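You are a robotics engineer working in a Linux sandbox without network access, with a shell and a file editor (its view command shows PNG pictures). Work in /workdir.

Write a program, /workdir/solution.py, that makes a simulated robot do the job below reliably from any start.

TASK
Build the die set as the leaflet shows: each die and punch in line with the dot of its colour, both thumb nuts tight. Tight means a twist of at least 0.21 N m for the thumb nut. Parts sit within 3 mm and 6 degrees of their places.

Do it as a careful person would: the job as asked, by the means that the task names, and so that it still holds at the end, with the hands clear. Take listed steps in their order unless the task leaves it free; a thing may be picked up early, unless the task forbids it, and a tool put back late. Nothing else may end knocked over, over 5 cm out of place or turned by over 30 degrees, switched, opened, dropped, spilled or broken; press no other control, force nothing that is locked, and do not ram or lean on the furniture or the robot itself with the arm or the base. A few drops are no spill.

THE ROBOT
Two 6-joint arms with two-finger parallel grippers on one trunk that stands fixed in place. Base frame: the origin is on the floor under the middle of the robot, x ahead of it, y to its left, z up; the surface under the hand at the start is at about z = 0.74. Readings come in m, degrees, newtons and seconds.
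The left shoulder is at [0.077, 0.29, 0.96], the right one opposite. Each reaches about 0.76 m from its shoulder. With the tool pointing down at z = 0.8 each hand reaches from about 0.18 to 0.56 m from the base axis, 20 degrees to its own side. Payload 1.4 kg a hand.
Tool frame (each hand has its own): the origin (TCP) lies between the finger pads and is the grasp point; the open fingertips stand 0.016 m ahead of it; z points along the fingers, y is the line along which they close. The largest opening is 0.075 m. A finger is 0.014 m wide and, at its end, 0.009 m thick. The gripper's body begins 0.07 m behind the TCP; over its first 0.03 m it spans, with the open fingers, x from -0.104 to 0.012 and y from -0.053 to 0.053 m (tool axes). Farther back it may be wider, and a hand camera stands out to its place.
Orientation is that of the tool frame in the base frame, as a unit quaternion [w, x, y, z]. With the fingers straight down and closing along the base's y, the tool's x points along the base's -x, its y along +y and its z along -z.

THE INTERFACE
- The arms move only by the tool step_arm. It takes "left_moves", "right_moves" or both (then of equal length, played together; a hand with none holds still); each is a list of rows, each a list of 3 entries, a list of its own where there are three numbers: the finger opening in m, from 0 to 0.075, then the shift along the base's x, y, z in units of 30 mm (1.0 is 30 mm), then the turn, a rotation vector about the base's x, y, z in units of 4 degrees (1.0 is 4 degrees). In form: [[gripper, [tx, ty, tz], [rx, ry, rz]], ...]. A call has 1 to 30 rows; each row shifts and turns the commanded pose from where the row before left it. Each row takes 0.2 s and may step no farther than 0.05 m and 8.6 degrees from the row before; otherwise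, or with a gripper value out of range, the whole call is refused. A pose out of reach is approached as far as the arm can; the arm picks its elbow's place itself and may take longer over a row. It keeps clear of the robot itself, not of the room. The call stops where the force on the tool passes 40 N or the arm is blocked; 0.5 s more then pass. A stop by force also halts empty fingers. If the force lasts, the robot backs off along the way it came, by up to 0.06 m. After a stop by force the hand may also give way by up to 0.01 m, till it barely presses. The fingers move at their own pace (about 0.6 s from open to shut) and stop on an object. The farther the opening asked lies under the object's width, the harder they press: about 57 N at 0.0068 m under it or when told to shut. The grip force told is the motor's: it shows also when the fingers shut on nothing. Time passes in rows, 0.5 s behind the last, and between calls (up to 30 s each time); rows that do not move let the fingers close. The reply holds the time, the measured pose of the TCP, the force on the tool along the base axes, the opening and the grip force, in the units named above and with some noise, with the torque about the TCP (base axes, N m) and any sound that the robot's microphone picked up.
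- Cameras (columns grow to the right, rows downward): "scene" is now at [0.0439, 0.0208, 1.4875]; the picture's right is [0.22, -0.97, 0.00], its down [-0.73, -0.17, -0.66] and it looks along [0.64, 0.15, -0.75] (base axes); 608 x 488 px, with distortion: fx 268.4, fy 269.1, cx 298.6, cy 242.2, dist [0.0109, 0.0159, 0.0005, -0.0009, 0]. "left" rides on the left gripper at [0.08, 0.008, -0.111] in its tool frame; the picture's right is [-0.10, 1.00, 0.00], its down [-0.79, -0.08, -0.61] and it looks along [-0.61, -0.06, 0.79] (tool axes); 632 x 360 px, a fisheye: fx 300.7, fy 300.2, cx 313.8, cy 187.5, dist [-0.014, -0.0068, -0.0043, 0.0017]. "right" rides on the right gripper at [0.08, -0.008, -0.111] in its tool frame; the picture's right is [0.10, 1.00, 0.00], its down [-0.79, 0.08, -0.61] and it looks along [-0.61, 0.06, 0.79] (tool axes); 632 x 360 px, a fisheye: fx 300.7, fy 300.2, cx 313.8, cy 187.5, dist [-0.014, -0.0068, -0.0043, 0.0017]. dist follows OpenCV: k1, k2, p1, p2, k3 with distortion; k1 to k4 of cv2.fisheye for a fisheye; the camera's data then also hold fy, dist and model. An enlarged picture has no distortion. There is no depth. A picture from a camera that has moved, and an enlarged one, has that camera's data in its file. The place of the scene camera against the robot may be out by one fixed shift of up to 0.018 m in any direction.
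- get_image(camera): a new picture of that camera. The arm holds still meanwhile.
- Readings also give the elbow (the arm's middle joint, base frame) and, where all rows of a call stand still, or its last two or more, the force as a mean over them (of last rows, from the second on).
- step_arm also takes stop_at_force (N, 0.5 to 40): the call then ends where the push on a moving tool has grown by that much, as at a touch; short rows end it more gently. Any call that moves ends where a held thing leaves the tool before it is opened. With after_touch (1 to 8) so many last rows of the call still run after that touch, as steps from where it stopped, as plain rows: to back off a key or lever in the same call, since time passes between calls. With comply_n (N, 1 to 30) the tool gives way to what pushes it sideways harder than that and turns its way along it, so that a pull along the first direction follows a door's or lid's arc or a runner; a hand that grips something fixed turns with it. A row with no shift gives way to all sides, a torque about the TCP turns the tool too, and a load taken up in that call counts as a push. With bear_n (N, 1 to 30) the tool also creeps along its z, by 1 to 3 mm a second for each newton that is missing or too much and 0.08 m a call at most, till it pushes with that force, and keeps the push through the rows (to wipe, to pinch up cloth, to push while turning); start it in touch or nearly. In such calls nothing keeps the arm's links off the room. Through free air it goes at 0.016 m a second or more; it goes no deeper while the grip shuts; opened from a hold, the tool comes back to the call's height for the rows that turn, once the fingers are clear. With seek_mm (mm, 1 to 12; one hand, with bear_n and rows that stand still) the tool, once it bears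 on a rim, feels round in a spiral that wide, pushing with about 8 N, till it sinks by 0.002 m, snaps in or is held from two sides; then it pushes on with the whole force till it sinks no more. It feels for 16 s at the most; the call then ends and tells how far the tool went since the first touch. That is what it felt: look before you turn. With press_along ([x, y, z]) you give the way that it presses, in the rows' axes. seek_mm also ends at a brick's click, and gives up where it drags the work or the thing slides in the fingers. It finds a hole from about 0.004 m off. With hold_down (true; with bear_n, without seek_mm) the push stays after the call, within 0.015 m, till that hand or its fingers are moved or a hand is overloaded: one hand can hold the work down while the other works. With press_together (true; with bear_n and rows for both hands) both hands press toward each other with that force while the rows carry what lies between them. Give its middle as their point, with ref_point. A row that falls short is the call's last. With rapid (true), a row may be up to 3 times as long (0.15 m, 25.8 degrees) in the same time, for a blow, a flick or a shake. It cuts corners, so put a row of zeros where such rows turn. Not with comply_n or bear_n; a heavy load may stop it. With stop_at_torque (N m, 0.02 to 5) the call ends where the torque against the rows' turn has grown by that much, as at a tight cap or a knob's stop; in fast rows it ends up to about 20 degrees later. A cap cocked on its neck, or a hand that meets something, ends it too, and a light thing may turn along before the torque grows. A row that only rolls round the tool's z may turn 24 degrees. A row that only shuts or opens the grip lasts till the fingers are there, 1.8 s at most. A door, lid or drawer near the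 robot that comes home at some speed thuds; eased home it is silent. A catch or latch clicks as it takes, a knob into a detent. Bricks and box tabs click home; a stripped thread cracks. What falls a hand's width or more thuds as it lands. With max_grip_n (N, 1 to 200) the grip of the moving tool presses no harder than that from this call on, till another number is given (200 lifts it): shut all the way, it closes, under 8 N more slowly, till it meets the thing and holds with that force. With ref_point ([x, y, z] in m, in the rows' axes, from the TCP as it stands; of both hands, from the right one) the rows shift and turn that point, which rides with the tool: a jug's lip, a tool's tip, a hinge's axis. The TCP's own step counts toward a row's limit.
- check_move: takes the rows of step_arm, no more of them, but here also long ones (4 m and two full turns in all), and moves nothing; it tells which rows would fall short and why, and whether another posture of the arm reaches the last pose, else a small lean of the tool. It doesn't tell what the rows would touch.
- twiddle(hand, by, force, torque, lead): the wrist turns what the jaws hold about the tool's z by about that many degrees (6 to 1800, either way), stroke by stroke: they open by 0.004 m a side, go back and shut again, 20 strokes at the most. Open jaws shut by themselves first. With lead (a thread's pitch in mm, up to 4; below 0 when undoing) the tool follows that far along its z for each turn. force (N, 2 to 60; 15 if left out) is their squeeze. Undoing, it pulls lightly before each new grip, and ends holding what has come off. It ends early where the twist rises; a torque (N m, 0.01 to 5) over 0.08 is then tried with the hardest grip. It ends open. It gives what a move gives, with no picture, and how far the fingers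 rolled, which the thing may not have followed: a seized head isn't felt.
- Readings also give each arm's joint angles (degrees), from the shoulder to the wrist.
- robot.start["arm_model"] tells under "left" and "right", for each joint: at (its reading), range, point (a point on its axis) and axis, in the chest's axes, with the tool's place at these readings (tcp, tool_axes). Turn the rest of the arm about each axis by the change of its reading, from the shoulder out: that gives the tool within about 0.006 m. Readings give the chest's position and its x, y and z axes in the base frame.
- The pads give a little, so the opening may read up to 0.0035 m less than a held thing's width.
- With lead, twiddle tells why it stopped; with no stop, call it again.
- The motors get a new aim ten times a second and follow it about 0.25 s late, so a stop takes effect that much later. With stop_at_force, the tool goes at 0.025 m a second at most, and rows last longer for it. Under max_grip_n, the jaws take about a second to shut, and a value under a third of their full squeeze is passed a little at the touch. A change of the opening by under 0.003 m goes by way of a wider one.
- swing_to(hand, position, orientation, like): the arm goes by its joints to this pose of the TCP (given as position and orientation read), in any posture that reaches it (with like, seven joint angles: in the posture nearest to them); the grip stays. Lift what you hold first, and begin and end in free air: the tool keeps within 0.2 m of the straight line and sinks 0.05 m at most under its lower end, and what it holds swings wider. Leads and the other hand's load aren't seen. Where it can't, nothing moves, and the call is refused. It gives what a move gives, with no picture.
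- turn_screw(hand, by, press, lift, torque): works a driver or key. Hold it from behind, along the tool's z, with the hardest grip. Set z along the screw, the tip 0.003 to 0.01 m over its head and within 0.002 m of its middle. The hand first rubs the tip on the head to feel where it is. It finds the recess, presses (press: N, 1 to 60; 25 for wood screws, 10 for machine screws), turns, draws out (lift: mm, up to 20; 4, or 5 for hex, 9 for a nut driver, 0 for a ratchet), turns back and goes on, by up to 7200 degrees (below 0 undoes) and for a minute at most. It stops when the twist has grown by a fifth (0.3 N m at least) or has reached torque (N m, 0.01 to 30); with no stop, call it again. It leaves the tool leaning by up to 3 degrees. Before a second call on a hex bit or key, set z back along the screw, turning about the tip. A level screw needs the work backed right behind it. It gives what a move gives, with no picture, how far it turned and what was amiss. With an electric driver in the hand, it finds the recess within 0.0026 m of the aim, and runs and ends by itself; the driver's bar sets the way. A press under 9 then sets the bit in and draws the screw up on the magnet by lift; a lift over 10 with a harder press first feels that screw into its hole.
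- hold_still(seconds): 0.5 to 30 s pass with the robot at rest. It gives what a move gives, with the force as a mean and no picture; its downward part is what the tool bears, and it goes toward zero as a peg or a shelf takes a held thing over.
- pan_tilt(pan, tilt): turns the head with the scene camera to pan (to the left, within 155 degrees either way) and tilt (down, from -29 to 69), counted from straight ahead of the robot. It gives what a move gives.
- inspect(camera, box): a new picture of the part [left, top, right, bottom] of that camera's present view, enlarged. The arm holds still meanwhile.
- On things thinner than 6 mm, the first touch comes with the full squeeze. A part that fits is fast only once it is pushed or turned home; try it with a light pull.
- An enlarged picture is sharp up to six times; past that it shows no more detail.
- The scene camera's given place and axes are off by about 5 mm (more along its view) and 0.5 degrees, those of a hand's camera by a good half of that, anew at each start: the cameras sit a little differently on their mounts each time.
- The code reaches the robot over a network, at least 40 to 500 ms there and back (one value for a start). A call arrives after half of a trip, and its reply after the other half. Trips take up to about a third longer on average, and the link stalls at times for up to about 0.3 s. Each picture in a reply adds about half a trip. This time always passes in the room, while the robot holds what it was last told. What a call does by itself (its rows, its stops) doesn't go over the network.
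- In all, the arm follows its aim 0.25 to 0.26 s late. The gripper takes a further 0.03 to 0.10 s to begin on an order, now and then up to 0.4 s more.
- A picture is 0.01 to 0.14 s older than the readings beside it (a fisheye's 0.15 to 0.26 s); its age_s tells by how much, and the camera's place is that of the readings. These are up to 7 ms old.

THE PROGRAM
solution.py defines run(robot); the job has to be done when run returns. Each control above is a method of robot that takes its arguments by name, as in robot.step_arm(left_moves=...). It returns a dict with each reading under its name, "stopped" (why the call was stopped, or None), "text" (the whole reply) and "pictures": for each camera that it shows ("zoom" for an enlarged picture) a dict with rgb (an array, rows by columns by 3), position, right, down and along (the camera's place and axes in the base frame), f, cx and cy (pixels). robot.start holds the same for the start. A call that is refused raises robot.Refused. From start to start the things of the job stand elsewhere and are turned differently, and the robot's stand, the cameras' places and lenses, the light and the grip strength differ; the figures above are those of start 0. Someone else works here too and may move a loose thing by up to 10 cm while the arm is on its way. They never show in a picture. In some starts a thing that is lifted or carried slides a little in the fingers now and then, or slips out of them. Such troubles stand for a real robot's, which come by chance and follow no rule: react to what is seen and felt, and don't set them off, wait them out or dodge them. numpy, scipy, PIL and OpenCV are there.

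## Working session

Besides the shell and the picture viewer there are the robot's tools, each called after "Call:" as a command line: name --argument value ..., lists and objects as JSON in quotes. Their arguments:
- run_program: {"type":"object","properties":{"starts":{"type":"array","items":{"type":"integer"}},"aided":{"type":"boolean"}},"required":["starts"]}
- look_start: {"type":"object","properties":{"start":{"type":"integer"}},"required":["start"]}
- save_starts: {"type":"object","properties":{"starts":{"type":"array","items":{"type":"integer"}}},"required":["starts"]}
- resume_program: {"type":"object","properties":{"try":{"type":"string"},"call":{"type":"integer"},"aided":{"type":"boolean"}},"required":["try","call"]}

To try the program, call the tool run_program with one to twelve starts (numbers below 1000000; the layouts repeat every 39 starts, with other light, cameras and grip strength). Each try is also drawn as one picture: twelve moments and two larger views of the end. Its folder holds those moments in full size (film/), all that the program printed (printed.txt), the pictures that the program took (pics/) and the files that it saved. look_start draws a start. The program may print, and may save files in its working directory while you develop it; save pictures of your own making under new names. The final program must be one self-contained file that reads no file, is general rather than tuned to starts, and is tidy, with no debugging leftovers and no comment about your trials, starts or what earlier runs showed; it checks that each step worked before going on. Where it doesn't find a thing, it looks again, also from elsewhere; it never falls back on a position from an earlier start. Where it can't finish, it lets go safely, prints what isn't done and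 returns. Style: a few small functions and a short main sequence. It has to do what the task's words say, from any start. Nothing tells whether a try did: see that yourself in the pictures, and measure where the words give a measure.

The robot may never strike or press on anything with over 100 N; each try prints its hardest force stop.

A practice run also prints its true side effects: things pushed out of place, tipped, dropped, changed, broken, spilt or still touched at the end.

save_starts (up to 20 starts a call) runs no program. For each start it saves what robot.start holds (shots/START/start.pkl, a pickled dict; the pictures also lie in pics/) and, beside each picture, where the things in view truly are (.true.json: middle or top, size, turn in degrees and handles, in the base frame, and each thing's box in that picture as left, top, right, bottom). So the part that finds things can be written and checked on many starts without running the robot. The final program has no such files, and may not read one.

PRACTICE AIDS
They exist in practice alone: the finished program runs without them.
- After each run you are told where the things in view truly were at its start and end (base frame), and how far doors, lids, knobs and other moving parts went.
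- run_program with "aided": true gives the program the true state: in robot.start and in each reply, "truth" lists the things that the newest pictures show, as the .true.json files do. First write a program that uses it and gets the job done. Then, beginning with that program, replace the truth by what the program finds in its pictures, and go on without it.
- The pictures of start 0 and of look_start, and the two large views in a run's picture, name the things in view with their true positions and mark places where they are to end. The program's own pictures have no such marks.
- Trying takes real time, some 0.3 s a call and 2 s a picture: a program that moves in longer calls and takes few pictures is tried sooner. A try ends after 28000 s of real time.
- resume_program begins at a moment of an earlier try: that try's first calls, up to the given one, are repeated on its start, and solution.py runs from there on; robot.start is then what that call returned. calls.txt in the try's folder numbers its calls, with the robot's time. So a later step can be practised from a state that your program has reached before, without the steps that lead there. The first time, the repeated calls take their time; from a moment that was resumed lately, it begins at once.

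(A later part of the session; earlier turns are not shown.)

```bash
cd /workdir; cat src/50_world.py
```

```text
# ---------------------------------------------------------------- the bench and what is on it

COLOURS = ("green", "red", "yellow", "blue")
KIT = ([("base", "silver"), ("holder", "silver"), ("punch plate", "silver"), ("stripper plate", "black"),
        ("top plate", "orange")] + list(product(("die", "punch"), COLOURS))
       + 2 * [("spacer", "bronze"), ("spring", "purple"), ("nut", "black")])
BENCH_ASPECT = 0.385
STAND = box((-200, 168), (-430, 430), (860, 892))
FURNITURE = [box(xs, (-1200, 1200), zs) for xs, zs in (  # about the bench's middle: its top, the wall, the window sill
    ((-225, 600), (-30, 0)), ((230, 600), (0, 700)), ((160, 600), (211, 261)))]
GOOD_FIT, FIRM_FIT, SURE_FIT = 0.45, 0.58, 0.62
NO_SLACK = np.zeros((6, 1))
Rest = namedtuple("Rest", "parent local spread")


def is_plate(thing):
    return thing.kind.endswith("plate")


def is_flat(thing):
    return is_plate(thing) or thing.kind in ("base", "holder")


def is_over(flat, point):
    return (np.abs(carry(inv(flat.pose), point[None])[0, :2]) < flat.shape.solids[0].corners[:, :2].max(0)).all()


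def on_floor(shape, attitude, z):
    """The attitude, raised or lowered till the shape rests at the height z."""
    return shift(z=z - carry(attitude, shape.corners)[:, Z].min()) @ attitude


class World:
    def __init__(self):
        self.belief, self.arms = Belief(), []
        self.kit = [Thing(self.belief, kind, paint) for kind, paint in KIT]
        self.base, self.holder = self.kit[:2]
        self.leaflet, self.rack = Thing(self.belief, "leaflet", "bench"), Thing(self.belief, "rack")
        self.head, self.bench, self.bench_half = Frame(self.belief), Frame(self.belief), None
        self.seat_rows = {"die": 0, "punch": 0}

    def things(self):
        return [thing for thing in self.kit + [self.leaflet, self.rack] if thing.found]

    def parts(self, kind, paint=None):
        return [thing for thing in self.kit if thing.kind == kind and paint in (None, thing.paint)]

    def solids(self, but):
        """(solid, pose) pairs for the furniture and all things but one."""
        poses = [([STAND], np.eye(4)), (FURNITURE, self.bench.pose)][:1 + (self.bench_half is not None)]
        poses += [(thing.shape.solids, thing.pose) for thing in self.things() if thing is not but]
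        return [(solid, pose) for solids, pose in poses for solid in solids]

    def bodies(self, origin, but):
        """The planes of all that can block the sight, in the frame of the origin."""
        hands = [(solid, pose) for arm in self.arms for pose in [arm.tool.pose] for solid in arm.blinds()]
        return [solid.planes @ inv(pose) @ origin for solid, pose in self.solids(but) + hands]

    def fit(self, view, thing, bodies=None, slack=NO_SLACK, wider=1):
        guess, jacobian = thing.seen_from(view.camera)
        added = jacobian[:, thing.slot] @ slack
        doubt = wider ** 2 * jacobian @ self.belief.cov @ jacobian.T + added @ added.T
        held = isinstance(thing.parent, Tool)
        return Fitter(view, thing.shape, None if held else thing.paint, guess, doubt,
                      bodies or self.bodies(view.camera.pose, thing)).run(0.5 if bodies else 0.3)

    def accept(self, view, thing, fit):
        self.belief.learn(thing.seen_from(view.camera)[1], fit.information, fit.pull)

    def observe(self, view, thing, slack=NO_SLACK):
        """Corrects the belief by the thing's edges; tells whether it was seen. It may have moved by the slack."""
        fit = self.fit(view, thing)
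        if fit.score < 0.68:
            moved = self.fit(view, thing, slack=slack, wider=2)
            if moved.score > max(fit.score + 0.12, GOOD_FIT + 0.05):
                fit = moved
                thing.loosen(slack)
        seen = fit.score > FIRM_FIT or (
            fit.score > GOOD_FIT and norm(gap(fit.pose, thing.seen_from(view.camera)[0])[:3]) < 3 * MM)
        if seen:
            self.accept(view, thing, fit)
        return seen

    def set_bench(self, view):
        """Finds the bench by the large patches of its colour; the robot's own stand may hide its near edge."""
        mask = cv2.morphologyEx(view.mask("bench"), cv2.MORPH_OPEN, np.ones((3, 3)))
        patches = [patch for patch in contours(mask) if cv2.contourArea(patch) > 0.006 * mask.size]
        if not patches:
            raise Trouble("the bench is not in sight")
        (x, y), (length, depth), yaw = footprint(view.on_level(np.vstack(patches), BENCH_Z))
        unseen = max(BENCH_ASPECT * length - depth, 0)
        self.bench.put(None, shift(x - unseen / 2, y, BENCH_Z) @ turn(Z, yaw % np.pi - np.pi / 2), np.zeros(6))
        self.anchor(self.bench, view.camera)
        self.bench_half = np.array([depth + unseen, length]) / 2

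    def find_leaflet(self, view):
        """The leaflet stands where its border has the bench's colour outside, but not inside."""
        x, y, yaw = np.meshgrid(np.arange(-60, 61, 8), np.arange(-140, 141, 8), np.arange(-12, 13, 2))
        poses = (shift(x * MM, y * MM) @ turn(Z, yaw * DEG)).reshape(-1, 4, 4)
        seen = inv(view.camera.pose) @ self.bench.pose @ poses
        outside, inside = (view.share("bench", carry(seen, leaflet_border(margin))) for margin in (7, -7))
        self.leaflet.put(self.bench, poses[(outside - inside).argmax()], sigmas([5, 6, 0], [0, 0, 1.2]))
        self.leaflet.found = True
        self.observe(view, self.leaflet)

    def on_bench(self, points, margin=0.0):
        return (np.abs(carry(inv(self.bench.pose), points)[..., :2]) < self.bench_half - margin).all(-1)

    def patches(self, view, thing):
        """Outlines of what has the thing's paint and is not explained by something else."""
        mask, to_camera = view.mask(thing.paint).copy(), inv(view.camera.pose)

        def outline(pose, corners):
            return cv2.convexHull(view.project(carry(to_camera @ pose, corners)).astype(np.int32))

        pixels = np.mgrid[:view.size[0]:4, :view.size[1]:4].T
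        over_bench = np.any([self.on_bench(view.on_level(pixels.reshape(-1, 2), BENCH_Z + z), 2 * MM)
                             for z in (0, 40 * MM)], axis=0)
        mask &= cv2.resize(over_bench.reshape(pixels.shape[:2]).astype(np.uint8), view.size)
        for other in self.things():
            inside = cv2.fillConvexPoly(np.zeros_like(mask), outline(other.pose, other.shape.solids[0].corners), 1)
            if other is self.leaflet or other.paint == thing.paint or cv2.mean(mask, inside)[0] > 0.3:
                mask[inside > 0] = 0
        for operation in [cv2.MORPH_OPEN] * (thing.paint == "black") + [cv2.MORPH_CLOSE]:
            mask = cv2.morphologyEx(mask, operation, np.ones((3, 3)))
        cv2.drawContours(mask, contours(mask), -1, 1, cv2.FILLED)
        brush = 17 if is_flat(thing) else 13 if thing.paint == "black" else 3
        return contours(cv2.morphologyEx(mask, cv2.MORPH_OPEN, cv2.getStructuringElement(cv2.MORPH_ELLIPSE, [brush] * 2)))

    def flat_rests(self, view, thing, patch, level):
        def resting_at(z):
            middle, _, yaw = footprint(view.on_level(patch, z + thing.shape.solids[0].corners[:, Z].max()))
            return shift(*middle, z) @ turn(Z, yaw)

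        low, high = resting_at(BENCH_Z), resting_at(BENCH_Z + RAIL_TOP * MM)
        if not is_plate(thing):
            return [Rest(None, low @ turn(Z, flip), sigmas([10, 10, 0], [0, 0, 4])) for flip in (0, np.pi) if level]
        x, y, _ = np.abs(carry(inv(self.rack.pose) @ high, thing.shape.skin)).T / MM
        poses = [high if ((np.abs(x - 50) < 6) & (y < 105)).any() else low] if self.rack.found else [high, low]
        spread = sigmas([8, 8, 0.2], [0.1, 0.1, 4]) if level else sigmas([8, 8, 3], [7, 4, 4])
        return [Rest(None, pose, spread) for pose in poses]

    def round_rests(self, view, thing, patch, upright):
        spot = cv2.convexHull(patch)[:, 0]
        spot = np.array([cv2.minEnclosingCircle(spot)[0]])
        painted = thing.shape.solids[0].corners.mean(0)[None]
        for x, y in HOLDER_SEATS if thing.kind in self.seat_rows and self.holder.found else ():
            depth = thing.shape.drums[0].foot * (1 if upright else 0.25)
            seat = shift(x * MM, y * MM, (HOLDER_TOP - depth) * MM)
            head = carry(self.holder.pose @ seat, painted)
            aside = (view.on_level(spot, head[0, Z]) - head)[0] @ self.holder.pose[:3, :3]
            if upright and norm(aside) < 10 * MM:
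                yield Rest(self.holder, seat, sigmas([0.5, 0.5, 0.3], [0.5, 0.5, 0]))
            elif not upright and norm(aside) < painted[0, Z] / 2:
                stuck = nudge(seat, np.r_[-0.2 * aside, np.cross([0, 0, 1.2], aside) / painted[0, Z]])
                yield Rest(None, self.holder.pose @ stuck, sigmas([2, 2, 5], [6, 6, 0]))
        leans = [0] if upright else {"punch": [88], "nut": [45, 90, 180]}.get(thing.kind, [90, 180])
        attitudes = [turn(Z, yaw * DEG) @ turn(Y, angle * DEG)
                     for angle in leans for yaw in range(0, 360 if angle % 180 else 1, 30)]
        flats = [other for other in self.things() if is_flat(other)]
        for attitude, floor in product(attitudes, [None] + flats):
            level = carry(floor.pose, floor.shape.solids[0].corners)[:, Z].max() if floor else BENCH_Z
            pose = on_floor(thing.shape, attitude, level)
            head = carry(pose, painted)[0]
            pose = shift(*view.on_level(spot, head[Z])[0] - head) @ pose
            below = [flat for flat in flats if is_over(flat, pose[:3, 3])]
            if (floor in below) if floor else not {self.base, self.holder} & set(below):
                yield Rest(None, pose, sigmas([3, 3, 0], 0) if upright else sigmas([3, 3, 1], [3, 3, 10]))

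    def best_rest(self, view, thing, rests):
        """Of (patch, rest) pairs, the rest whose edges fit the view best."""
        best, bodies = (NO_FIT, None), self.bodies(view.camera.pose, thing)
        for patch, rest in rests:
            thing.put(*rest)
            corners = view.project(carry(thing.seen_from(view.camera)[0], thing.shape.solids[0].corners))
            share = cv2.contourArea(patch) / cv2.contourArea(cv2.convexHull(corners.astype(np.float32)))
            if 0.25 < share < 2.2 and self.on_bench(thing.pose[None, :3, 3], 20 * MM * is_flat(thing)):
                self.anchor(thing, view.camera)
                fit = self.fit(view, thing, bodies)
                fit = fit._replace(score=fit.score - 0.15 * np.maximum(abs(np.log(share)) - [0.2, 0.7], 0).sum())
                best = max(best, (fit, rest), key=lambda pair: pair[0].score)
        return best

    def anchor(self, thing, camera):
        """Lets a thing that was placed by a picture share the errors of that picture's camera."""
        if thing.parent is None:
            pose, drift = camera.locate()
            ray = thing.local[:3, 3] - pose[:3, 3]
            along_level = np.diag([1.0, 1, 1, 0, 0, 1])
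            along_level[:3, Z] -= ray / ray[Z]
            change = np.eye(Belief.SIZE)
            change[thing.slot] += along_level @ lever(ray) @ drift
            self.belief.cov = change @ self.belief.cov @ change.T

    def search(self, view, thing):
        """Looks for the thing all over the view, however it lies; tells whether it was seen."""
        former, was_found = Rest(thing.parent, thing.seen_from(thing.parent)[0], sigmas(2, 1)), thing.found
        thing.found = False
        patches, rests = self.patches(view, thing), self.flat_rests if is_flat(thing) else self.round_rests
        fit, rest = self.best_rest(view, thing, [(p, r) for p in patches for r in rests(view, thing, p, True)])
        if fit.score < SURE_FIT or is_plate(thing):
            tipped = self.best_rest(view, thing, [(p, r) for p in patches for r in rests(view, thing, p, False)])
            likely = is_plate(thing) or thing.mishaps and thing.paint != "black"
            if tipped[0].score > max(fit.score + 0.08, GOOD_FIT if likely else FIRM_FIT):
                fit, rest = tipped
        if thing.goal:
            home = Rest(thing.goal.frame, thing.goal.pose, sigmas([0.5, 0.5, 2], 0.5))
            thing.put(*home)
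            at_home = self.fit(view, thing, self.bodies(view.camera.pose, thing))
            if at_home.score > max(fit.score - 0.05, FIRM_FIT):
                fit, rest = at_home, home
        seen = fit.score > GOOD_FIT
        thing.put(*rest if seen else former)
        thing.found = seen or was_found
        if seen:
            self.anchor(thing, view.camera)
            self.accept(view, thing, fit)
            if thing.parent is self.holder:
                self.seat_rows[thing.kind] = thing.local[Y, 3]
        return seen

    def find_rack(self, view):
        """The rack is looked for under the stripper plate; it tells how high the plates lie."""
        pose = self.parts("stripper plate")[0].pose
        self.rack.put(None, shift(*pose[:2, 3], BENCH_Z) @ turn(Z, heading(pose)), sigmas([5, 10, 0], [0, 0, 2]))
        self.anchor(self.rack, view.camera)
        self.rack.found = self.observe(view, self.rack)
        for plate in filter(is_plate, self.kit):
            self.search(view, plate)

    def read_dots(self, view):
        """The colours of the base's dots, along its x."""
        base = self.base.seen_from(view.camera)[0]
        shares = {(colour, x): view.share(colour, carry(base, ring(3, BASE_TOP, x, DOT_ROW)[0]))
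                  for colour, x in product(COLOURS, STATIONS)}
        order = max(permutations(COLOURS), key=lambda colours: sum(map(shares.get, zip(colours, STATIONS))))
        if sorted(map(shares.get, zip(order, STATIONS)))[1] < 0.3:
            raise Trouble("the dots on the base cannot be read")
        return dict(zip(order, STATIONS))


def contours(mask):
    return [patch[:, 0] for patch in cv2.findContours(mask, cv2.RETR_EXTERNAL, cv2.CHAIN_APPROX_NONE)[0]]


def footprint(points):
    """The middle, the long and the short side, and the long side's heading of the rectangle round the points."""
    middle, sides, angle = cv2.minAreaRect(points[:, :2].astype(np.float32))
    return middle, sorted(sides, reverse=True), (angle + 90 * (sides[0] < sides[1])) * DEG


def mosaic(pictures, camera, focal=1000):
    """Joins enlarged pictures that were taken from one place."""
    spans = np.array([[(corner - np.array([p["cx"], p["cy"]])) * focal / p["f"]
                       for corner in (0, np.array(p["rgb"].shape[1::-1]) - 1)] for p in pictures])
    centre = -np.floor(spans[:, 0].min(0))
    rgb = np.full((*np.ceil(spans[:, 1].max(0) + centre).astype(int)[::-1], 3), UNPAINTED, np.uint8)
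    for picture, (start, _) in zip(pictures, spans):
        cv2.warpAffine(picture["rgb"], np.c_[np.eye(2) * focal / picture["f"], start + centre], rgb.shape[1::-1], rgb,
                       cv2.INTER_LINEAR, cv2.BORDER_TRANSPARENT)
    return View(rgb, focal, centre, camera)
```

```bash
cd /workdir; cat src/80_job.py src/90_main.py
```

```text
# ---------------------------------------------------------------- looking

def corners_of(*things):
    return np.vstack([carry(thing.pose, thing.shape.corners) for thing in things])


def scene_picture(robot, area):
    size = np.array(robot.start["pictures"]["scene"]["rgb"].shape[1::-1]) - 1
    area = np.clip(area, 0, np.tile(size, 2)).round().astype(int).tolist()
    return robot.inspect(camera="scene", box=area)["pictures"]["zoom"]


def bench_view(robot, world):
    """A sharp view of the whole bench, taken with both arms out of the way."""
    for arm in world.arms:
        arm.park()
    lens, (depth, length), pictures = robot.start["pictures"]["scene"], world.bench_half / MM, []
    for start in np.arange(-2, 2) * length / 2:
        part = box((-depth, depth), (start - 15, start + length / 2 + 15), (0, 50)).corners
        rays = carry(inv(world.head.pose) @ world.bench.pose, part)
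        pixels = [lens["cx"], lens["cy"]] + lens["f"] * rays[:, :2] / rays[:, 2:]
        pictures.append(scene_picture(robot, np.r_[pixels.min(0), pixels.max(0)]))
    return mosaic(pictures, world.head)


def scan_bench(robot, world):
    """Finds the bench and all that is on it; returns the dots' places by colour."""
    picture = scene_picture(robot, [0, 0, 1e4, 1e4])
    world.head.put(None, camera_pose(picture), sigmas(10, 0.5))
    world.set_bench(as_view(picture, world.head))
    view = bench_view(robot, world)
    world.find_leaflet(view)
    for thing in world.kit:
        world.search(view, thing)
    world.find_rack(view)
    if not (world.base.found and world.holder.found):
        raise Trouble("the base or the holder is not in sight")
    return world.read_dots(view)


def survey(robot, world):
    for arm in world.arms:
        arm.see_fingers()
        arm.park()
    for pan, tilt in ((12, 55), (24, 50), (0, 60), (12, 45)):
        robot.pan_tilt(pan=pan, tilt=tilt)
        with survived():
            return scan_bench(robot, world)
    raise Trouble("the kit is not found")


def take_turn(arm):
    for other in arm.world.arms:
        if other is not arm:
            other.park()


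def go_to_best(arm, poses, costs=0):
    """Travels to the one of these tool poses that is easiest and has most room."""
    room = arm.room(arm.tool.rough_joints(poses), arm.world.solids(arm.held))
    arm.travel(arm.joints_to(poses[(costs + np.minimum(strain(arm, poses, 0), 99) - room / (2 * MM)).argmin()]))


def overlook(arm, spot, height, tilt=10, spin=0):
    """Takes the hand to where its camera looks down on the spot; the height is in mm, the angles in degrees."""
    shoulder = SHOULDER[:2] * [1, arm.side]
    azimuth, radius = np.arctan2(*(spot[:2] - shoulder)[::-1]), min(norm(spot[:2] - shoulder) - 30 * MM, 0.43)
    pose = (shift(*shoulder, BENCH_Z + height * MM) @ turn(Z, azimuth) @ shift(radius)
            @ turn(Z, spin * DEG * (radius < 0.43)) @ turn(Y, -tilt * DEG) @ DOWN)
    backs, ups = grid(np.arange(6) * 20 * MM, np.arange(3) * 20 * MM)
    take_turn(arm)
    go_to_best(arm, shift(-backs, 0, ups) @ pose, (backs + ups) / (20 * MM))


def look(arm, thing):
    """Corrects the belief by a picture of the thing, and by the plates and blocks that it shows."""
    world, view = arm.world, arm.view(corners_of(thing))
    slack = np.diag(sigmas(2, 2) if is_plate(thing) else sigmas([2, 2, 0], 0))
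    loose = thing.parent is None and thing not in (world.base, world.holder)
    seen = any(world.observe(view, thing, slack * wider) for wider in ((1, 3) if loose else (0,)))
    for other in world.things():
        if other is not thing and is_flat(other):
            world.observe(view, other)
    return seen


def get_bearings(arm):
    """Calibrates an arm by looking at the base and the holder from high above."""
    base, holder = arm.world.base, arm.world.holder
    for thing, *stance in ((base, 230), (holder, 200), (base, 190, 0, 50), (base, 190, 20, -50)):
        with survived():
            overlook(arm, thing.pose[:3, 3], *stance)
            look(arm, thing)


def hand_views(world):
    """Wide views from the hands, over the base, the holder and along the bench."""
    along = carry(world.bench.pose, grid([0], np.linspace(-0.7, 0.7, 4) * world.bench_half[1], [0]).T)
    for spot in [world.base.pose[:3, 3], world.holder.pose[:3, 3], *along]:
        for arm in sorted(world.arms, key=lambda arm: -arm.side * spot[Y])[:1 + (abs(spot[Y]) < 0.15)]:
            with survived():
                overlook(arm, spot, 210, 0)
            yield arm.view(spot[None], least=360)


def take_stock(robot, world, wanted):
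    """Finds anew all that is not yet fitted; the wanted thing is looked for from elsewhere too."""
    def find(view, thing):
        return (thing.found and world.observe(view, thing, np.diag(sigmas([4, 4, 0], [0, 0, 3])))
                or world.search(view, thing))

    view = bench_view(robot, world)
    world.find_leaflet(view)
    seen = [thing for thing in world.kit
            if not thing.fitted and (thing is wanted and world.search(view, thing) or find(view, thing))]
    doubted = wanted not in seen or wanted.mishaps % 3 == 2
    if doubted and not any(find(view, wanted) for view in hand_views(world)) and wanted not in seen:
        wanted.found = False
        raise Trouble(f"the {wanted} is nowhere to be seen")


# ---------------------------------------------------------------- picking and placing

STEEL = 73e3  # N per cubic metre
ASIDES = np.array([(0, 0), (0, 0), (1.5, 0), (-1.5, 0), (0, 1.5), (0, -1.5)]) * MM


def approach(arm, target, thing):
    """Travels to the pose that target() gives; where that is a narrow place, looks at the thing before going in."""
    rungs = arm.way_out(arm.joints_to(target()), arm.world.solids(arm.held))
    if len(rungs) > 4:
        arm.travel(rungs[-1])
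        look(arm, thing)
    arm.travel(arm.joints_to(target()))


def grips(arm, thing):
    hold = arm.tool.seen_from(thing)[0] if is_round(thing) else np.eye(4)
    return -4.5 * MM < arm.width - grip_width(thing, hold) < 2.5 * MM


def pick(arm, thing, grasp, leeway):
    lift = lift_for(arm.world, thing, thing.pose, leeway.hover)
    take_turn(arm)
    arm.opening = grip_width(thing, grasp) + leeway.gap
    approach(arm, lambda: up(lift, thing.pose @ grasp), thing)
    for height, within in ((LOW_HOVER, 3 * MM), (0, 2 * MM)):
        if not look(arm, thing):
            raise Trouble(f"the {thing} is not where it was")
        arm.settle(up((arm.tool.pose - thing.pose @ grasp)[Z, 3], thing.pose @ grasp), within, 5 * MM)
        arm.slide(up(height, thing.pose @ grasp))
    look(arm, thing)
    arm.settle(thing.pose @ grasp, 1 * MM, 1 * MM, tries=3)
    arm.grip(0.0)
    if not grips(arm, thing):
        raise Trouble(f"the grip on the {thing} failed")
    take_hold(arm, thing)
    arm.rise(lift)
    if not see_hold(arm, arm.view(corners_of(thing), 130)):
        raise Trouble(f"the {thing} is not seen in the hand")


def take_hold(arm, thing):
    """Lets the thing ride on the hand, centred between the pads."""
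    thing.hand_to(arm.tool)
    endwise = is_endwise(inv(thing.local))
    roll, skew = abs(thing.local[Y, Z]) / DEG * (not endwise), abs(thing.local[Y, X]) / DEG * is_flat(thing)
    if is_flat(thing):
        thing.local = inv(squared(inv(thing.local)))
        arm.tool.load = STEEL * thing.shape.solids[0].hull.volume, thing.local[:3, 3]
    lengthwise = np.r_[thing.local[:3, X] * skew / 3 * MM, 0, 0, 0]
    thing.loosen(np.c_[thing.slack(sigmas([0.5, 2.5, 0.5], [2.5 + roll, 2 + skew / 12, 2.5]), PINCH), lengthwise])
    middle = list(product((-0.05, 0.05) if is_flat(thing) else [0], [0],
                          thing.shape.height * np.array([0.5] if endwise else [0, 1])))
    thing.pin(arm.tool, middle, Y, 0.0, 0.3 * MM + thing.shape.height * max(roll + skew / 4 - 3, 0) * DEG / 3)
    arm.held = thing


def see_hold(arm, view, may_swing=True):
    """Sees how the thing sits in the fingers, where it may have slid; tells whether it is there."""
    sinking = np.r_[arm.tool.pose[Z, :3] * [2.5, 0, 2.5] * MM, 0, 0, 0]
    slack = np.c_[arm.held.slack(sigmas([0.7, 0.2, 0.7], [0.5, 8 * may_swing, 0.5]), PINCH), sinking]
    return any(arm.world.observe(view, arm.held, slack * wider) for wider in (1, 3))


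def plan_release(arm, goal):
    """The variant of the goal pose that suits the true hold best, and the height to let go at."""
    thing = arm.held
    hold, variants = arm.tool.seen_from(thing)[0], symmetries(thing, 2)
    for drop in (goal.drop, goal.drop + 3 * MM):
        (costs,), (heights,) = release_costs(arm, thing, hold[None], goal._replace(drop=drop), arm.world.solids(thing),
                                             variants, 0.3 * MM)
        if costs.min() < np.inf:
            return goal._replace(pose=goal.pose @ variants[costs.argmin()]), heights[costs.argmin()]
    raise Trouble(f"the {thing} cannot be put down as it is held")


def tool_for(arm, goal, height):
    return up(height, placed(goal)) @ arm.tool.seen_from(arm.held)[0]


def height_over(thing, goal):
    """How far the thing, or a plate's higher end, is above the goal."""
    feet = np.outer(PILLARS, [MM * is_flat(thing), 0, 0])
    return (carry(thing.pose, feet) - carry(placed(goal), feet))[:, Z].max()


def look_at_work(arm, goal):
    """Sees how the thing is held and where it is to go. Over the bare bench, the hold need not be seen."""
    thing, world = arm.held, arm.world
    view = arm.view(corners_of(thing, *[goal.frame] * bool(goal.frame)))
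    guided = is_round(thing) and height_over(thing, goal) < goal.entry - 28 * MM
    if not see_hold(arm, view, not guided) and goal.frame:
        raise Trouble(f"the {thing} is not seen in the hand")
    return [other for other in world.things() if other is not thing and is_flat(other) and world.observe(view, other)]


def bring_over(arm, goal):
    """Carries the thing over its goal and makes sure of the place; from the side, if the thing itself hides it."""
    def over(aside=0.0):
        return tool_for(arm, goal, goal.entry + 18 * MM) @ shift(0, aside)

    approach(arm, over, goal.frame or arm.held)
    if not look_at_work(arm, goal) and goal.frame:
        go_to_best(arm, over(np.array([-35, 35]) * MM))
        if not look_at_work(arm, goal):
            raise Trouble(f"the {goal.frame} is not where it was")
        arm.travel(arm.joints_to(over()))


def line_up(arm, goal, height):
    foot = arm.held.seen_from(arm.tool)[0][:3, 3]
    arm.settle(tool_for(arm, goal, height), 1 * MM, 1.5 * MM, foot, tries=3)
    look_at_work(arm, goal)
    arm.settle(tool_for(arm, goal, height), 0.7 * MM, 2 * MM, foot)


def work_down(arm, goal, release):
    """Lowers the held thing by stages, stirring it where it catches; returns the height at which it ends."""
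    height, step, stuck = height_over(arm.held, goal), 10 * MM, 0
    while height > release + 1.5 * MM and stuck < 3:
        stage = max(release - 0.5 * MM, height - step)
        arm.slide(tool_for(arm, goal, stage), 5 * MM, free=False)
        if stuck:
            arm.stir((0.5 + 1.5 * stuck) * MM)
        look_at_work(arm, goal)
        height = height_over(arm.held, goal)
        stuck = stuck + 1 if height > stage + 2 * MM else 0
        step = 6 * MM if stuck else 18 * MM
    return height


def lower(arm, goal, release):
    """Brings the held thing down to where it is let go; if it will not go, backs off and tries a little aside."""
    height = goal.entry
    for aside in ASIDES:
        aim = goal._replace(pose=shift(*aside) @ goal.pose)
        line_up(arm, aim, height + 4 * MM)
        height = work_down(arm, aim, release)
        if height < release + 3 * MM or not goal.frame:
            return
    raise Trouble(f"the {arm.held} does not go in")


def put(arm, goal):
    thing, world = arm.held, arm.world
    goal, release = plan_release(arm, goal)
    bring_over(arm, goal)
    try:
        lower(arm, goal, release)
    except Trouble:
        arm.rise(max(goal.entry + 15 * MM - height_over(thing, goal), 0))
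        raise
    if is_flat(thing):
        pose, arm.tool.load = arm.tool.pose, NO_LOAD
        arm.slide(pose, free=False)
    arm.grip(max(grip_width(thing), arm.width + 1 * MM) + RELEASE_GAP)
    arm.held = None
    if goal.frame:
        thing.put(goal.frame, goal.pose, sigmas([0.5, 0.5, 0.3], 0.5))
    else:
        thing.hand_to(None)
        topple = abs(np.sin(2 * lean(goal.pose)))
        thing.loosen(np.diag(sigmas(1.5 + 6 * topple, 2 + 20 * topple)))
    arm.rise(max(25 * MM, goal.entry - release))
    view = arm.view(corners_of(thing, *[goal.frame] * bool(goal.frame)))
    if goal.frame:
        world.observe(view, goal.frame)
    if not world.observe(view, thing, np.diag(sigmas([1.5, 1.5, 2 + release / MM / 2], 4))):
        raise Trouble(f"the {thing} is not where it was put")


def is_at(thing, goal):
    """Whether the thing is at its goal; a nut may be lower on its thread."""
    pose = inv(placed(goal)) @ thing.pose
    if thing.kind == "nut":
        pose[Z, 3] = max(pose[Z, 3], 0)
    return thing.found and norm(pose[:3, 3]) < 2.5 * MM and lean(pose) < 5 * DEG


def let_go(arm):
    """Opens the hand and takes it up and out of the work."""
    if arm.held:
        arm.held.hand_to(None)
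        arm.held.found, arm.held, arm.tool.load = False, None, NO_LOAD
    if arm.opening < arm.width + 1 * MM:
        arm.grip(min(arm.width + RELEASE_GAP, FULL_OPENING))
    arm.retreat()


def set_aside(arm, goal):
    """Puts down what the hand still grips, where it is easy to get from there to the goal."""
    arm.grip(0.0)
    if grips(arm, arm.held):
        arm.retreat()
        move = best_stop([Picks(arm, arm.held, None, arm.world.solids(arm.held))], goal)
        if not move.goal:
            raise Trouble(f"there is no place for the {arm.held}")
        put(arm, move.goal)


def free_hand(arm, goal=None):
    for _ in range(2):
        with survived():
            if arm.held:
                set_aside(arm, goal)
    let_go(arm)


def recover(robot, world, thing):
    """Frees the hands and looks at everything anew; if mishaps go on, calibrates the arms anew too."""
    for arm in world.arms:
        free_hand(arm, thing.goal)
    for arm in world.arms if thing.mishaps % 4 == 3 else ():
        world.belief.fade(arm.tool.offset, np.ones(6), np.full(6, 1 * DEG))
        get_bearings(arm)
    take_stock(robot, world, thing)


def install(robot, world, thing, goal, in_order=True):
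    """Brings the thing to its goal; after a mishap, starts afresh from a new look at the bench."""
    thing.goal, thing.fitted = goal, False
    for _ in range(9):
        try:
            if not (in_order and thing.found):
                recover(robot, world, thing)
            if not is_at(thing, goal):
                move = next_move(world, thing, goal)
                pick(move.arm, thing, move.grasp, move.leeway)
                put(move.arm, move.goal)
            in_order, thing.fitted = True, is_at(thing, goal)
            if thing.fitted:
                return
        except Trouble as trouble:
            print(trouble)
            in_order, thing.mishaps = False, thing.mishaps + 1
    raise Trouble(f"the {thing} is not in its place")


def steps(world, dots):
    """The leaflet's steps: each thing with its goal."""
    def goal(x, z, entry, drop, frame=world.base):
        return Goal(frame, shift(x * MM, 0, z * MM), entry * MM, drop * MM)

    punch_plate = world.parts("punch plate")[0]
    for colour, x in sorted(dots.items(), key=lambda dot: abs(dot[1])):
        yield world.parts("die", colour)[0], goal(x, 12, 12, 3)
    for spacer, x in zip(world.parts("spacer"), PILLARS):
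        yield spacer, goal(x, 24, 104, 45)
    yield world.parts("stripper plate")[0], goal(0, 40, 88, 30)
    for spring, x in zip(world.parts("spring"), PILLARS):
        yield spring, goal(x, 48, 80, 20)
    yield punch_plate, goal(0, 80, 48, 6)
    way = np.sign(punch_plate.seen_from(world.base)[0][X, X])
    for colour, x in dots.items():
        yield world.parts("punch", colour)[0], goal(way * x, -41, 51, 27, punch_plate)
    yield world.parts("top plate")[0], goal(0, 100, 28, 3)
    for nut, x in zip(world.parts("nut"), PILLARS):
        yield nut, goal(x, 119.5, 8.5, 3)


# ---------------------------------------------------------------- the job

def assemble(robot, world, dots):
    for thing, goal in steps(world, dots):
        install(robot, world, thing, goal)
    first, second = world.parts("nut")
    tighten(robot, world, first, to_the_end=False)  # one nut alone would rock the top plate over the punches' heads
    tighten(robot, world, second)
    tighten(robot, world, first)


def stand_clear(world):
    """Sets down what a hand still holds, and takes both hands away from the work."""
    for arm in world.arms:
        for action in (free_hand, Arm.park):
            try:
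                action(arm)
            except (Trouble, arm.robot.Refused) as trouble:
                print(trouble)


def run(robot):
    world = World()
    world.arms = [Arm(robot, world, name) for name in SIDES]
    try:
        dots = survey(robot, world)
        for arm in world.arms[::-1]:
            get_bearings(arm)
        assemble(robot, world, dots)
    except (Trouble, robot.Refused) as trouble:
        print(f"Stopped: {trouble}.")
    stand_clear(world)
    undone = ([f"fitting the {thing}" for thing in world.kit[2:] if not thing.fitted]
              + [f"tightening the {nut}" for nut in world.parts("nut") if not nut.tight])
    print("Not done: " + ", ".join(undone) + "." if undone else "The die set is built, and both nuts are tight.")
```

```bash
cd /workdir; cat src/70_plan.py
```

```text
# ---------------------------------------------------------------- choosing grasps

DOWN = turn(Y, np.pi)
SPINS, FLIPS = turn(Z, np.arange(0, 360, 10) * DEG), turn(Z, np.array([0, np.pi]))
TILTS = np.array([-45, -30, -20, -10, 0, 10, 20, 28, 35, 42, 48, 54]) * DEG
TIP_HEIGHT = {"die": 14.5, "punch": 53, "spacer": 5, "spring": 18, "nut": 7}
HOVER, LOW_HOVER, RELEASE_GAP = 30 * MM, 14 * MM, 7 * MM
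PINCH = np.array([0, 0, 12]) * MM
SWINGS = shift(*PINCH) @ turn(Y, np.array([-2.5, 2.5]) * DEG) @ shift(*-PINCH)  # how far a hold may differ from the plan

# A place for a part, in a frame: it meets its hole or pin `entry` above the pose, and may be let go `drop` above it.
Goal = namedtuple("Goal", "frame pose entry drop")
# How much wider than a thing the fingers open to pick it, and from how high they come down to it.
Leeway = namedtuple("Leeway", "gap hover")
AMPLE, SCANT = Leeway(12 * MM, HOVER), Leeway(6 * MM, LOW_HOVER)
Move = namedtuple("Move", "cost arm grasp leeway goal")
NO_MOVE = Move(np.inf, None, None, None, None)


def is_round(thing):
    return not is_flat(thing)


def is_endwise(holds):
    return np.abs(holds[..., Z, Y]).max(initial=0) > 0.7


def grip_width(thing, holds=np.eye(4)):
    """The opening that fits the thing, for tool poses in its frame; a plate needs more if they lie askew."""
    if is_endwise(holds):
        return thing.shape.height
    width, skew = np.ptp(thing.shape.solids[0].corners[:, Y]), np.abs(holds[..., X, Y]).max(initial=0)
    return width / np.cos(15 * DEG) if is_round(thing) else (width + 14 * MM * skew) / np.sqrt(1 - skew ** 2)


def symmetries(thing, step):
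    return turn(Z, np.arange(0, 360, step if is_round(thing) else 180) * DEG)


def placed(goal):
    return (goal.frame.pose if goal.frame else np.eye(4)) @ goal.pose


def tilted(tilts):
    """The tool tilted about its closing line, with the lowest corners of its pads level with the origin."""
    corner = 6.5 * MM * np.clip(tilts / (45 * DEG), -1, 1)
    raised = shift(z=(6.5 * MM - np.abs(corner)) * np.abs(np.sin(tilts)))
    return raised @ turn(Y, -tilts) @ DOWN @ shift(0.5 * MM - corner, 0, -16.5 * MM)


def grid(*ranges):
    return np.array(list(product(*ranges)), float).T


def plate_grasps(thing, pose, effort):
    tilts, rolls, offsets, skews = grid(*[
        ((-30, -20, -10, 0, 10, 20, 35), (0, -7, 7), (0, -15, 15, -28, 28), [0]),
        (range(-48, 55, 6), range(-20, 21, 4), range(-72, 73, 9), [0]),
        (range(-48, 55, 6), range(-12, 13, 4), range(-27, 28, 9), (-33, -26, 26, 33))][effort])
    middle, on_bench = thing.shape.height / 2, pose[Z, 3] < BENCH_Z + 6 * MM
    poses = (shift(offsets * MM, 0, middle) @ turn(Z, skews * DEG) @ turn(X, rolls * DEG)
             @ shift(z=min(2 * MM - middle, 0 if on_bench else -3.5 * MM)) @ tilted(tilts * DEG))
    return FLIPS @ poses[:, None], (tilts / 30) ** 2 + (rolls / 5) ** 2 + (offsets / 22) ** 2 + np.abs(skews) / 3


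def squared(holds):
    """Tool poses in a plate's frame, once the closing pads have turned the plate square to them."""
    pinch = shift(*carry(holds, PINCH[None])[..., 0, :].T)
    return pinch @ turn(Z, np.arctan(holds[..., X, Y] / holds[..., Y, Y])) @ inv(pinch) @ holds


def upright_grasps(thing, effort):
    tilts, rolls, offsets = grid(*[
        (TILTS / DEG, [0], (0, -3.5, 3.5) if thing.kind == "die" else [0]),
        (range(-57, 64, 3), range(-24, 25, 6), [0]),
        (range(-58, 64, 3), range(-21, 22, 3), (-2.5, 2.5))][effort])
    head, slant = thing.shape.drums[0], np.abs(np.sin(rolls * DEG))
    usual = TIP_HEIGHT[thing.kind] if effort < 2 else head.top - 7
    tips = np.minimum(usual + 25 * slant, head.top - 3.5 - head.radius * slant)
    poses = (turn(Z, (tilts + rolls) % 10 * DEG) @ shift(offsets * MM, 0, tips * MM) @ turn(X, rolls * DEG)
             @ tilted(tilts * DEG))
    odd = np.abs(offsets) * (0.4 + (tilts / 14) ** 2 * (effort == 0))
    return SPINS @ poses[:, None], (tilts / 28) ** 2 + (rolls / 7) ** 2 + odd


def fallen_grasps(thing, pose, effort):
    """Grasps across the head of a thing that lies or stands on its head; with most effort, on a lying one's ends."""
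    lying, head = lean(pose) < 150 * DEG, carry(pose, thing.shape.solids[0].corners)
    endwise = lying and effort > 1 and thing.kind != "punch"
    tilts, rolls, offsets, spins = grid(TILTS / DEG, *[(0, -8, 8), (0, -3.5, 3.5)] if effort else [[0], [0]],
                                        np.array([0, 180] if lying else [0]) + 90 * endwise)
    middle = carry(pose, thing.shape.corners).mean(0) if endwise else head.mean(0)
    tips = max(head[:, Z].min() + 2.5 * MM, head.mean(0)[Z] - 7 * MM) + 0.4 * MM * np.abs(rolls)
    tools = (turn(Z, np.arctan2(pose[Y, Z], pose[X, Z]) + spins * DEG) @ shift(offsets * MM) @ turn(X, rolls * DEG)
             @ tilted(tilts * DEG))
    variants = inv(pose) @ shift(*middle[:2], tips)[:, None] @ SPINS[:1 if lying else None] @ tools[:, None]
    return variants, (tilts / 28) ** 2 + (rolls / 5) ** 2 + np.abs(offsets) / 2


def grasps(thing, pose, effort):
    """Tool poses in the thing's frame, each with its variants by symmetry, and their costs; odder ones with effort."""
    if is_flat(thing):
        return plate_grasps(thing, pose, effort)
    return upright_grasps(thing, effort) if lean(pose) < 30 * DEG else fallen_grasps(thing, pose, effort)


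def strain(arm, tools, lift):
    """How near the arm comes to its limits, at these tool poses and the lift above them."""
    worst = 0
    for poses in (tools, up(lift, tools)):
        q = arm.tool.rough_joints(poses)
        spare = np.minimum(q - JOINT_RANGE[:, 0], JOINT_RANGE[:, 1] - q)
        cost = (np.array([4, 4, 12, 4, 4, 4]) * DEG / np.maximum(spare, 1e-6)).sum(-1)
        worst = np.maximum(worst, np.where((spare > 2 * DEG).all(-1), cost, np.inf))
    return worst


def pose_costs(arm, tools, lift, opening, solids, margin=1.2 * MM):
    """The strain, and how near the solids come to the gripper and to its camera's line of sight."""
    costs = strain(arm, tools, lift)
    if solids is None:
        return np.where(carry(tools, PALM.corners)[..., Z].min(-1) > BENCH_Z + margin, costs, np.inf)
    balls, sight = hand_cloud(round(opening / MM)), np.linspace(arm.camera.local[:3, 3], [14 * MM, 0, -6 * MM], 20)
    some = np.vstack([balls[::12], balls[-12:]])
    for height, cloud, weight in ((0, some, 0), (lift, some, 0), (0, balls, 1)):
        rest = np.isfinite(costs)
        gaps = arm.gaps(up(height, tools[rest]), cloud, solids)
        crowding = (4 * MM / np.maximum(gaps, 1e-6) - 0.16).sum(1)
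        costs[rest] += np.where(gaps.min(1) > margin, weight * crowding, np.inf)
    rest = np.isfinite(costs)
    sight_gaps = clearances(carry(tools[rest], sight), np.zeros(len(sight)), solids, 6 * MM).min(1)
    costs[rest] += np.where(sight_gaps > -2 * MM, (6 - sight_gaps / MM) ** 2 / 8, np.inf)
    return costs


def lift_for(world, thing, pose, hover):
    """How far a thing is raised when it is picked: out of its hole, or off its pillar."""
    if thing.kind in ("die", "punch") and pose[Z, 3] > BENCH_Z + 3 * MM:
        return max(hover, (thing.shape.drums[0].foot + 15) * MM)
    return max(hover, (BENCH_Z + (STUD_TOP + 12) * MM - pose[Z, 3]) * is_over(world.base, pose[:3, 3]))


def release_costs(arm, thing, holds, goal, solids, variants, margin):
    """For tool poses in the thing's frame: the cost of each variant at the goal, and the height to let go at."""
    tools = placed(goal) @ variants @ holds[:, None]
    costs, heights = np.full(tools.shape[:2], np.inf), np.zeros(tools.shape[:2])
    for height in np.linspace(0, goal.drop, 4 if goal.drop and solids else 1):
        rest = costs > 6
        new = pose_costs(arm, up(height, tools[rest]), goal.entry + 15 * MM - height,
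                         grip_width(thing, holds) + RELEASE_GAP, solids, margin) + 4 * height / max(goal.drop, MM)
        heights[rest] = np.where(new < costs[rest], height, heights[rest])
        costs[rest] = np.minimum(costs[rest], new)
    return costs, heights


class Picks:
    """The ways to pick a thing from a pose with one arm."""

    def __init__(self, arm, thing, pose, solids, effort=0, leeway=AMPLE):
        self.arm, self.thing, self.solids, self.leeway, self.untried = arm, thing, solids, leeway, {}
        if arm.held is thing and pose is None:
            self.holds, self.costs = arm.tool.seen_from(thing)[0][None], np.zeros(1)
            return
        pose = up(max(BENCH_Z - carry(pose, thing.shape.corners)[:, Z].min(), 0), pose)
        variants, own = grasps(thing, pose, effort)
        lift, opening = lift_for(arm.world, thing, pose, leeway.hover), grip_width(thing, variants) + leeway.gap
        variety = np.random.default_rng(thing.mishaps).exponential(min(thing.mishaps, 3), len(own))
        costs = pose_costs(arm, pose @ variants, lift, opening, solids) + (own + variety)[:, None]
        order = [i for i in np.argsort(costs.min(1))[:24] if np.isfinite(costs[i].min())]
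        self.holds, self.costs = variants[order, costs[order].argmin(1)], costs[order].min(1)
        if solids:
            self.untried = dict(enumerate(up(lift, pose @ self.holds)))

    def way_cost(self, number):
        """What the narrowness of the way to a grasp adds to its cost."""
        probe = copy(self.arm)
        probe.held, probe.opening = None, grip_width(self.thing, self.holds[number]) + self.leeway.gap
        rungs = probe.way_out(probe.tool.rough_joints(self.untried.pop(number)), self.solids)
        room = probe.eased(rungs, self.solids)[1].min()
        return (6 * MM / room) ** 2 if room > 1.5 * MM else np.inf

    def best(self, extras=0, goal=None):
        """The cheapest move, with these extra costs for the grasps."""
        while np.isfinite(costs := self.costs + extras).any():
            number = costs.argmin()
            if number not in self.untried:
                return Move(costs[number], self.arm, self.holds[number], self.leeway, goal)
            self.costs[number] += self.way_cost(number)
        return NO_MOVE

    def to(self, goal, solids):
        if not np.isfinite(self.costs).any():
            return NO_MOVE
        holds = squared(self.holds) if is_flat(self.thing) else self.holds
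        variants = symmetries(self.thing, 5 if goal.frame and solids else 10)
        costs = release_costs(self.arm, self.thing, holds, goal, solids, variants, 2 * MM)[0].min(1)
        if goal.entry:
            highest = up(goal.entry + 15 * MM, placed(goal)) @ variants @ holds[:, None]
            brittle = np.any([np.isinf(strain(self.arm, highest @ swing, 0)).all(1) for swing in SWINGS], axis=0)
            costs += (lean(DOWN @ holds) / (22 * DEG)) ** 2 + 8 * brittle
            costs[np.abs(holds[:, Z, Y]) > np.sin(10 * DEG)] = np.inf
        return self.best(costs, goal)


def cheapest(moves):
    return min(moves, key=lambda move: move.cost)


def rest_attitudes(thing):
    """How a thing may be set down. Near the bench the hand cannot turn it by a full quarter; it falls the last bit."""
    if is_flat(thing):
        return turn(Z, np.arange(0, 180, 45) * DEG)
    upright, lying, overturned = ([78], [90], [102]) if thing.kind == "punch" else ([0], [0, 12, 90], [102])
    leans = (upright, lying, overturned)[round(lean(thing.pose) / (90 * DEG))]
    return [turn(Z, yaw * DEG) @ turn(Y, angle * DEG) for angle in leans for yaw in range(0, 360 if angle else 1, 60)]


def rest_stops(world, thing):
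    """Free places on the bench, or a plate's on the rack, where the thing can be set down to be picked anew."""
    spots = carry(world.bench.pose, grid(*(np.arange(-half, half, 30 * MM) for half in world.bench_half), [0]).T)
    spots = spots[world.on_bench(spots, 45 * MM)]
    places = [(shift(*spots.T) @ on_floor(thing.shape, attitude, 0), []) for attitude in rest_attitudes(thing)]
    if is_flat(thing) and world.rack.found:
        places.append((world.rack.pose @ shift(0, np.arange(-72, 73, 12) * MM, RAIL_TOP * MM), world.rack.shape.solids))
    for poses, props in places:
        others = [(solid, pose) for solid, pose in world.solids(thing) if solid not in [STAND, *FURNITURE, *props]]
        points, room = carry(poses, thing.shape.skin[::3]), (20 if is_flat(thing) else 30) * MM
        free = clearances(points, np.zeros(points.shape[1]), others, room).min(1) >= room
        free &= world.on_bench(points, 20 * MM).all(1) & (norm(poses[:, :3, 3] - thing.pose[:3, 3], axis=1) > 30 * MM)
        yield from (Goal(None, pose, 0.0, (7.5 if is_flat(thing) else 3 * (lean(pose) > 0)) * MM) for pose in poses[free])


def free_seats(world, thing):
    """The holder's empty holes, for a die or a punch."""
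    taken = [other.pose[:2, 3] for other in world.things() if other is not thing and is_round(other)]
    for x, y in HOLDER_SEATS if thing.kind in world.seat_rows and world.holder.found else ():
        depth = thing.shape.drums[0].foot * MM
        seat = Goal(world.holder, shift(x * MM, y * MM, HOLDER_TOP * MM - depth), depth, 4 * MM)
        if y * world.seat_rows[thing.kind] > 0 and all(norm(placed(seat)[:2, 3] - at) > 20 * MM for at in taken):
            yield seat


def best_stop(picks, goal, best=NO_MOVE):
    """The move to the stop from which it is easiest to get to the goal, unless the given move is better."""
    def by_way_of(stop, solids):
        first = cheapest(pick.to(stop, solids) for pick in picks)
        if first.cost == np.inf or not goal:
            return first
        second = cheapest(Picks(arm, thing, placed(stop), solids).to(goal, solids) for arm in world.arms)
        return first._replace(cost=first.cost + min(second.cost, 40 + 10 * lean(stop.pose)) + 1)

    thing, world = picks[0].thing, picks[0].arm.world
    rng, middle = np.random.default_rng(thing.mishaps), (thing.pose[:3, 3] + world.base.pose[:3, 3]) / 2
    spots = sorted(rest_stops(world, thing), key=lambda stop: rng.random() * norm(stop.pose[:3, 3] - middle) ** 2)
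    stops = [*free_seats(world, thing), *spots[:70]]
    hopes = sorted((by_way_of(stop, None) for stop in stops), key=lambda move: move.cost)
    for count, hope in enumerate(hopes):
        if hope.cost < best.cost and count < 2 + best.cost / 4:
            best = cheapest([best, by_way_of(hope.goal, picks[0].solids)])
    return best


def next_move(world, thing, goal):
    """The move that takes the thing to its goal, or to a stop on the way there."""
    solids, picks = world.solids(thing), []
    for effort, leeway, enough in ((0, AMPLE, 6), (1, AMPLE, 20), (2, AMPLE, 30), (1, SCANT, 0), (2, SCANT, np.inf)):
        picks += [Picks(arm, thing, thing.pose, solids, effort, leeway) for arm in world.arms]
        if any(pick.best().cost < enough for pick in picks):
            direct = cheapest(pick.to(goal, solids) for pick in picks)
            best = direct if direct.cost < 11 else best_stop(picks, goal, direct)
            if best.cost < np.inf:
                return best
    raise Trouble(f"the {thing} cannot be reached")
```

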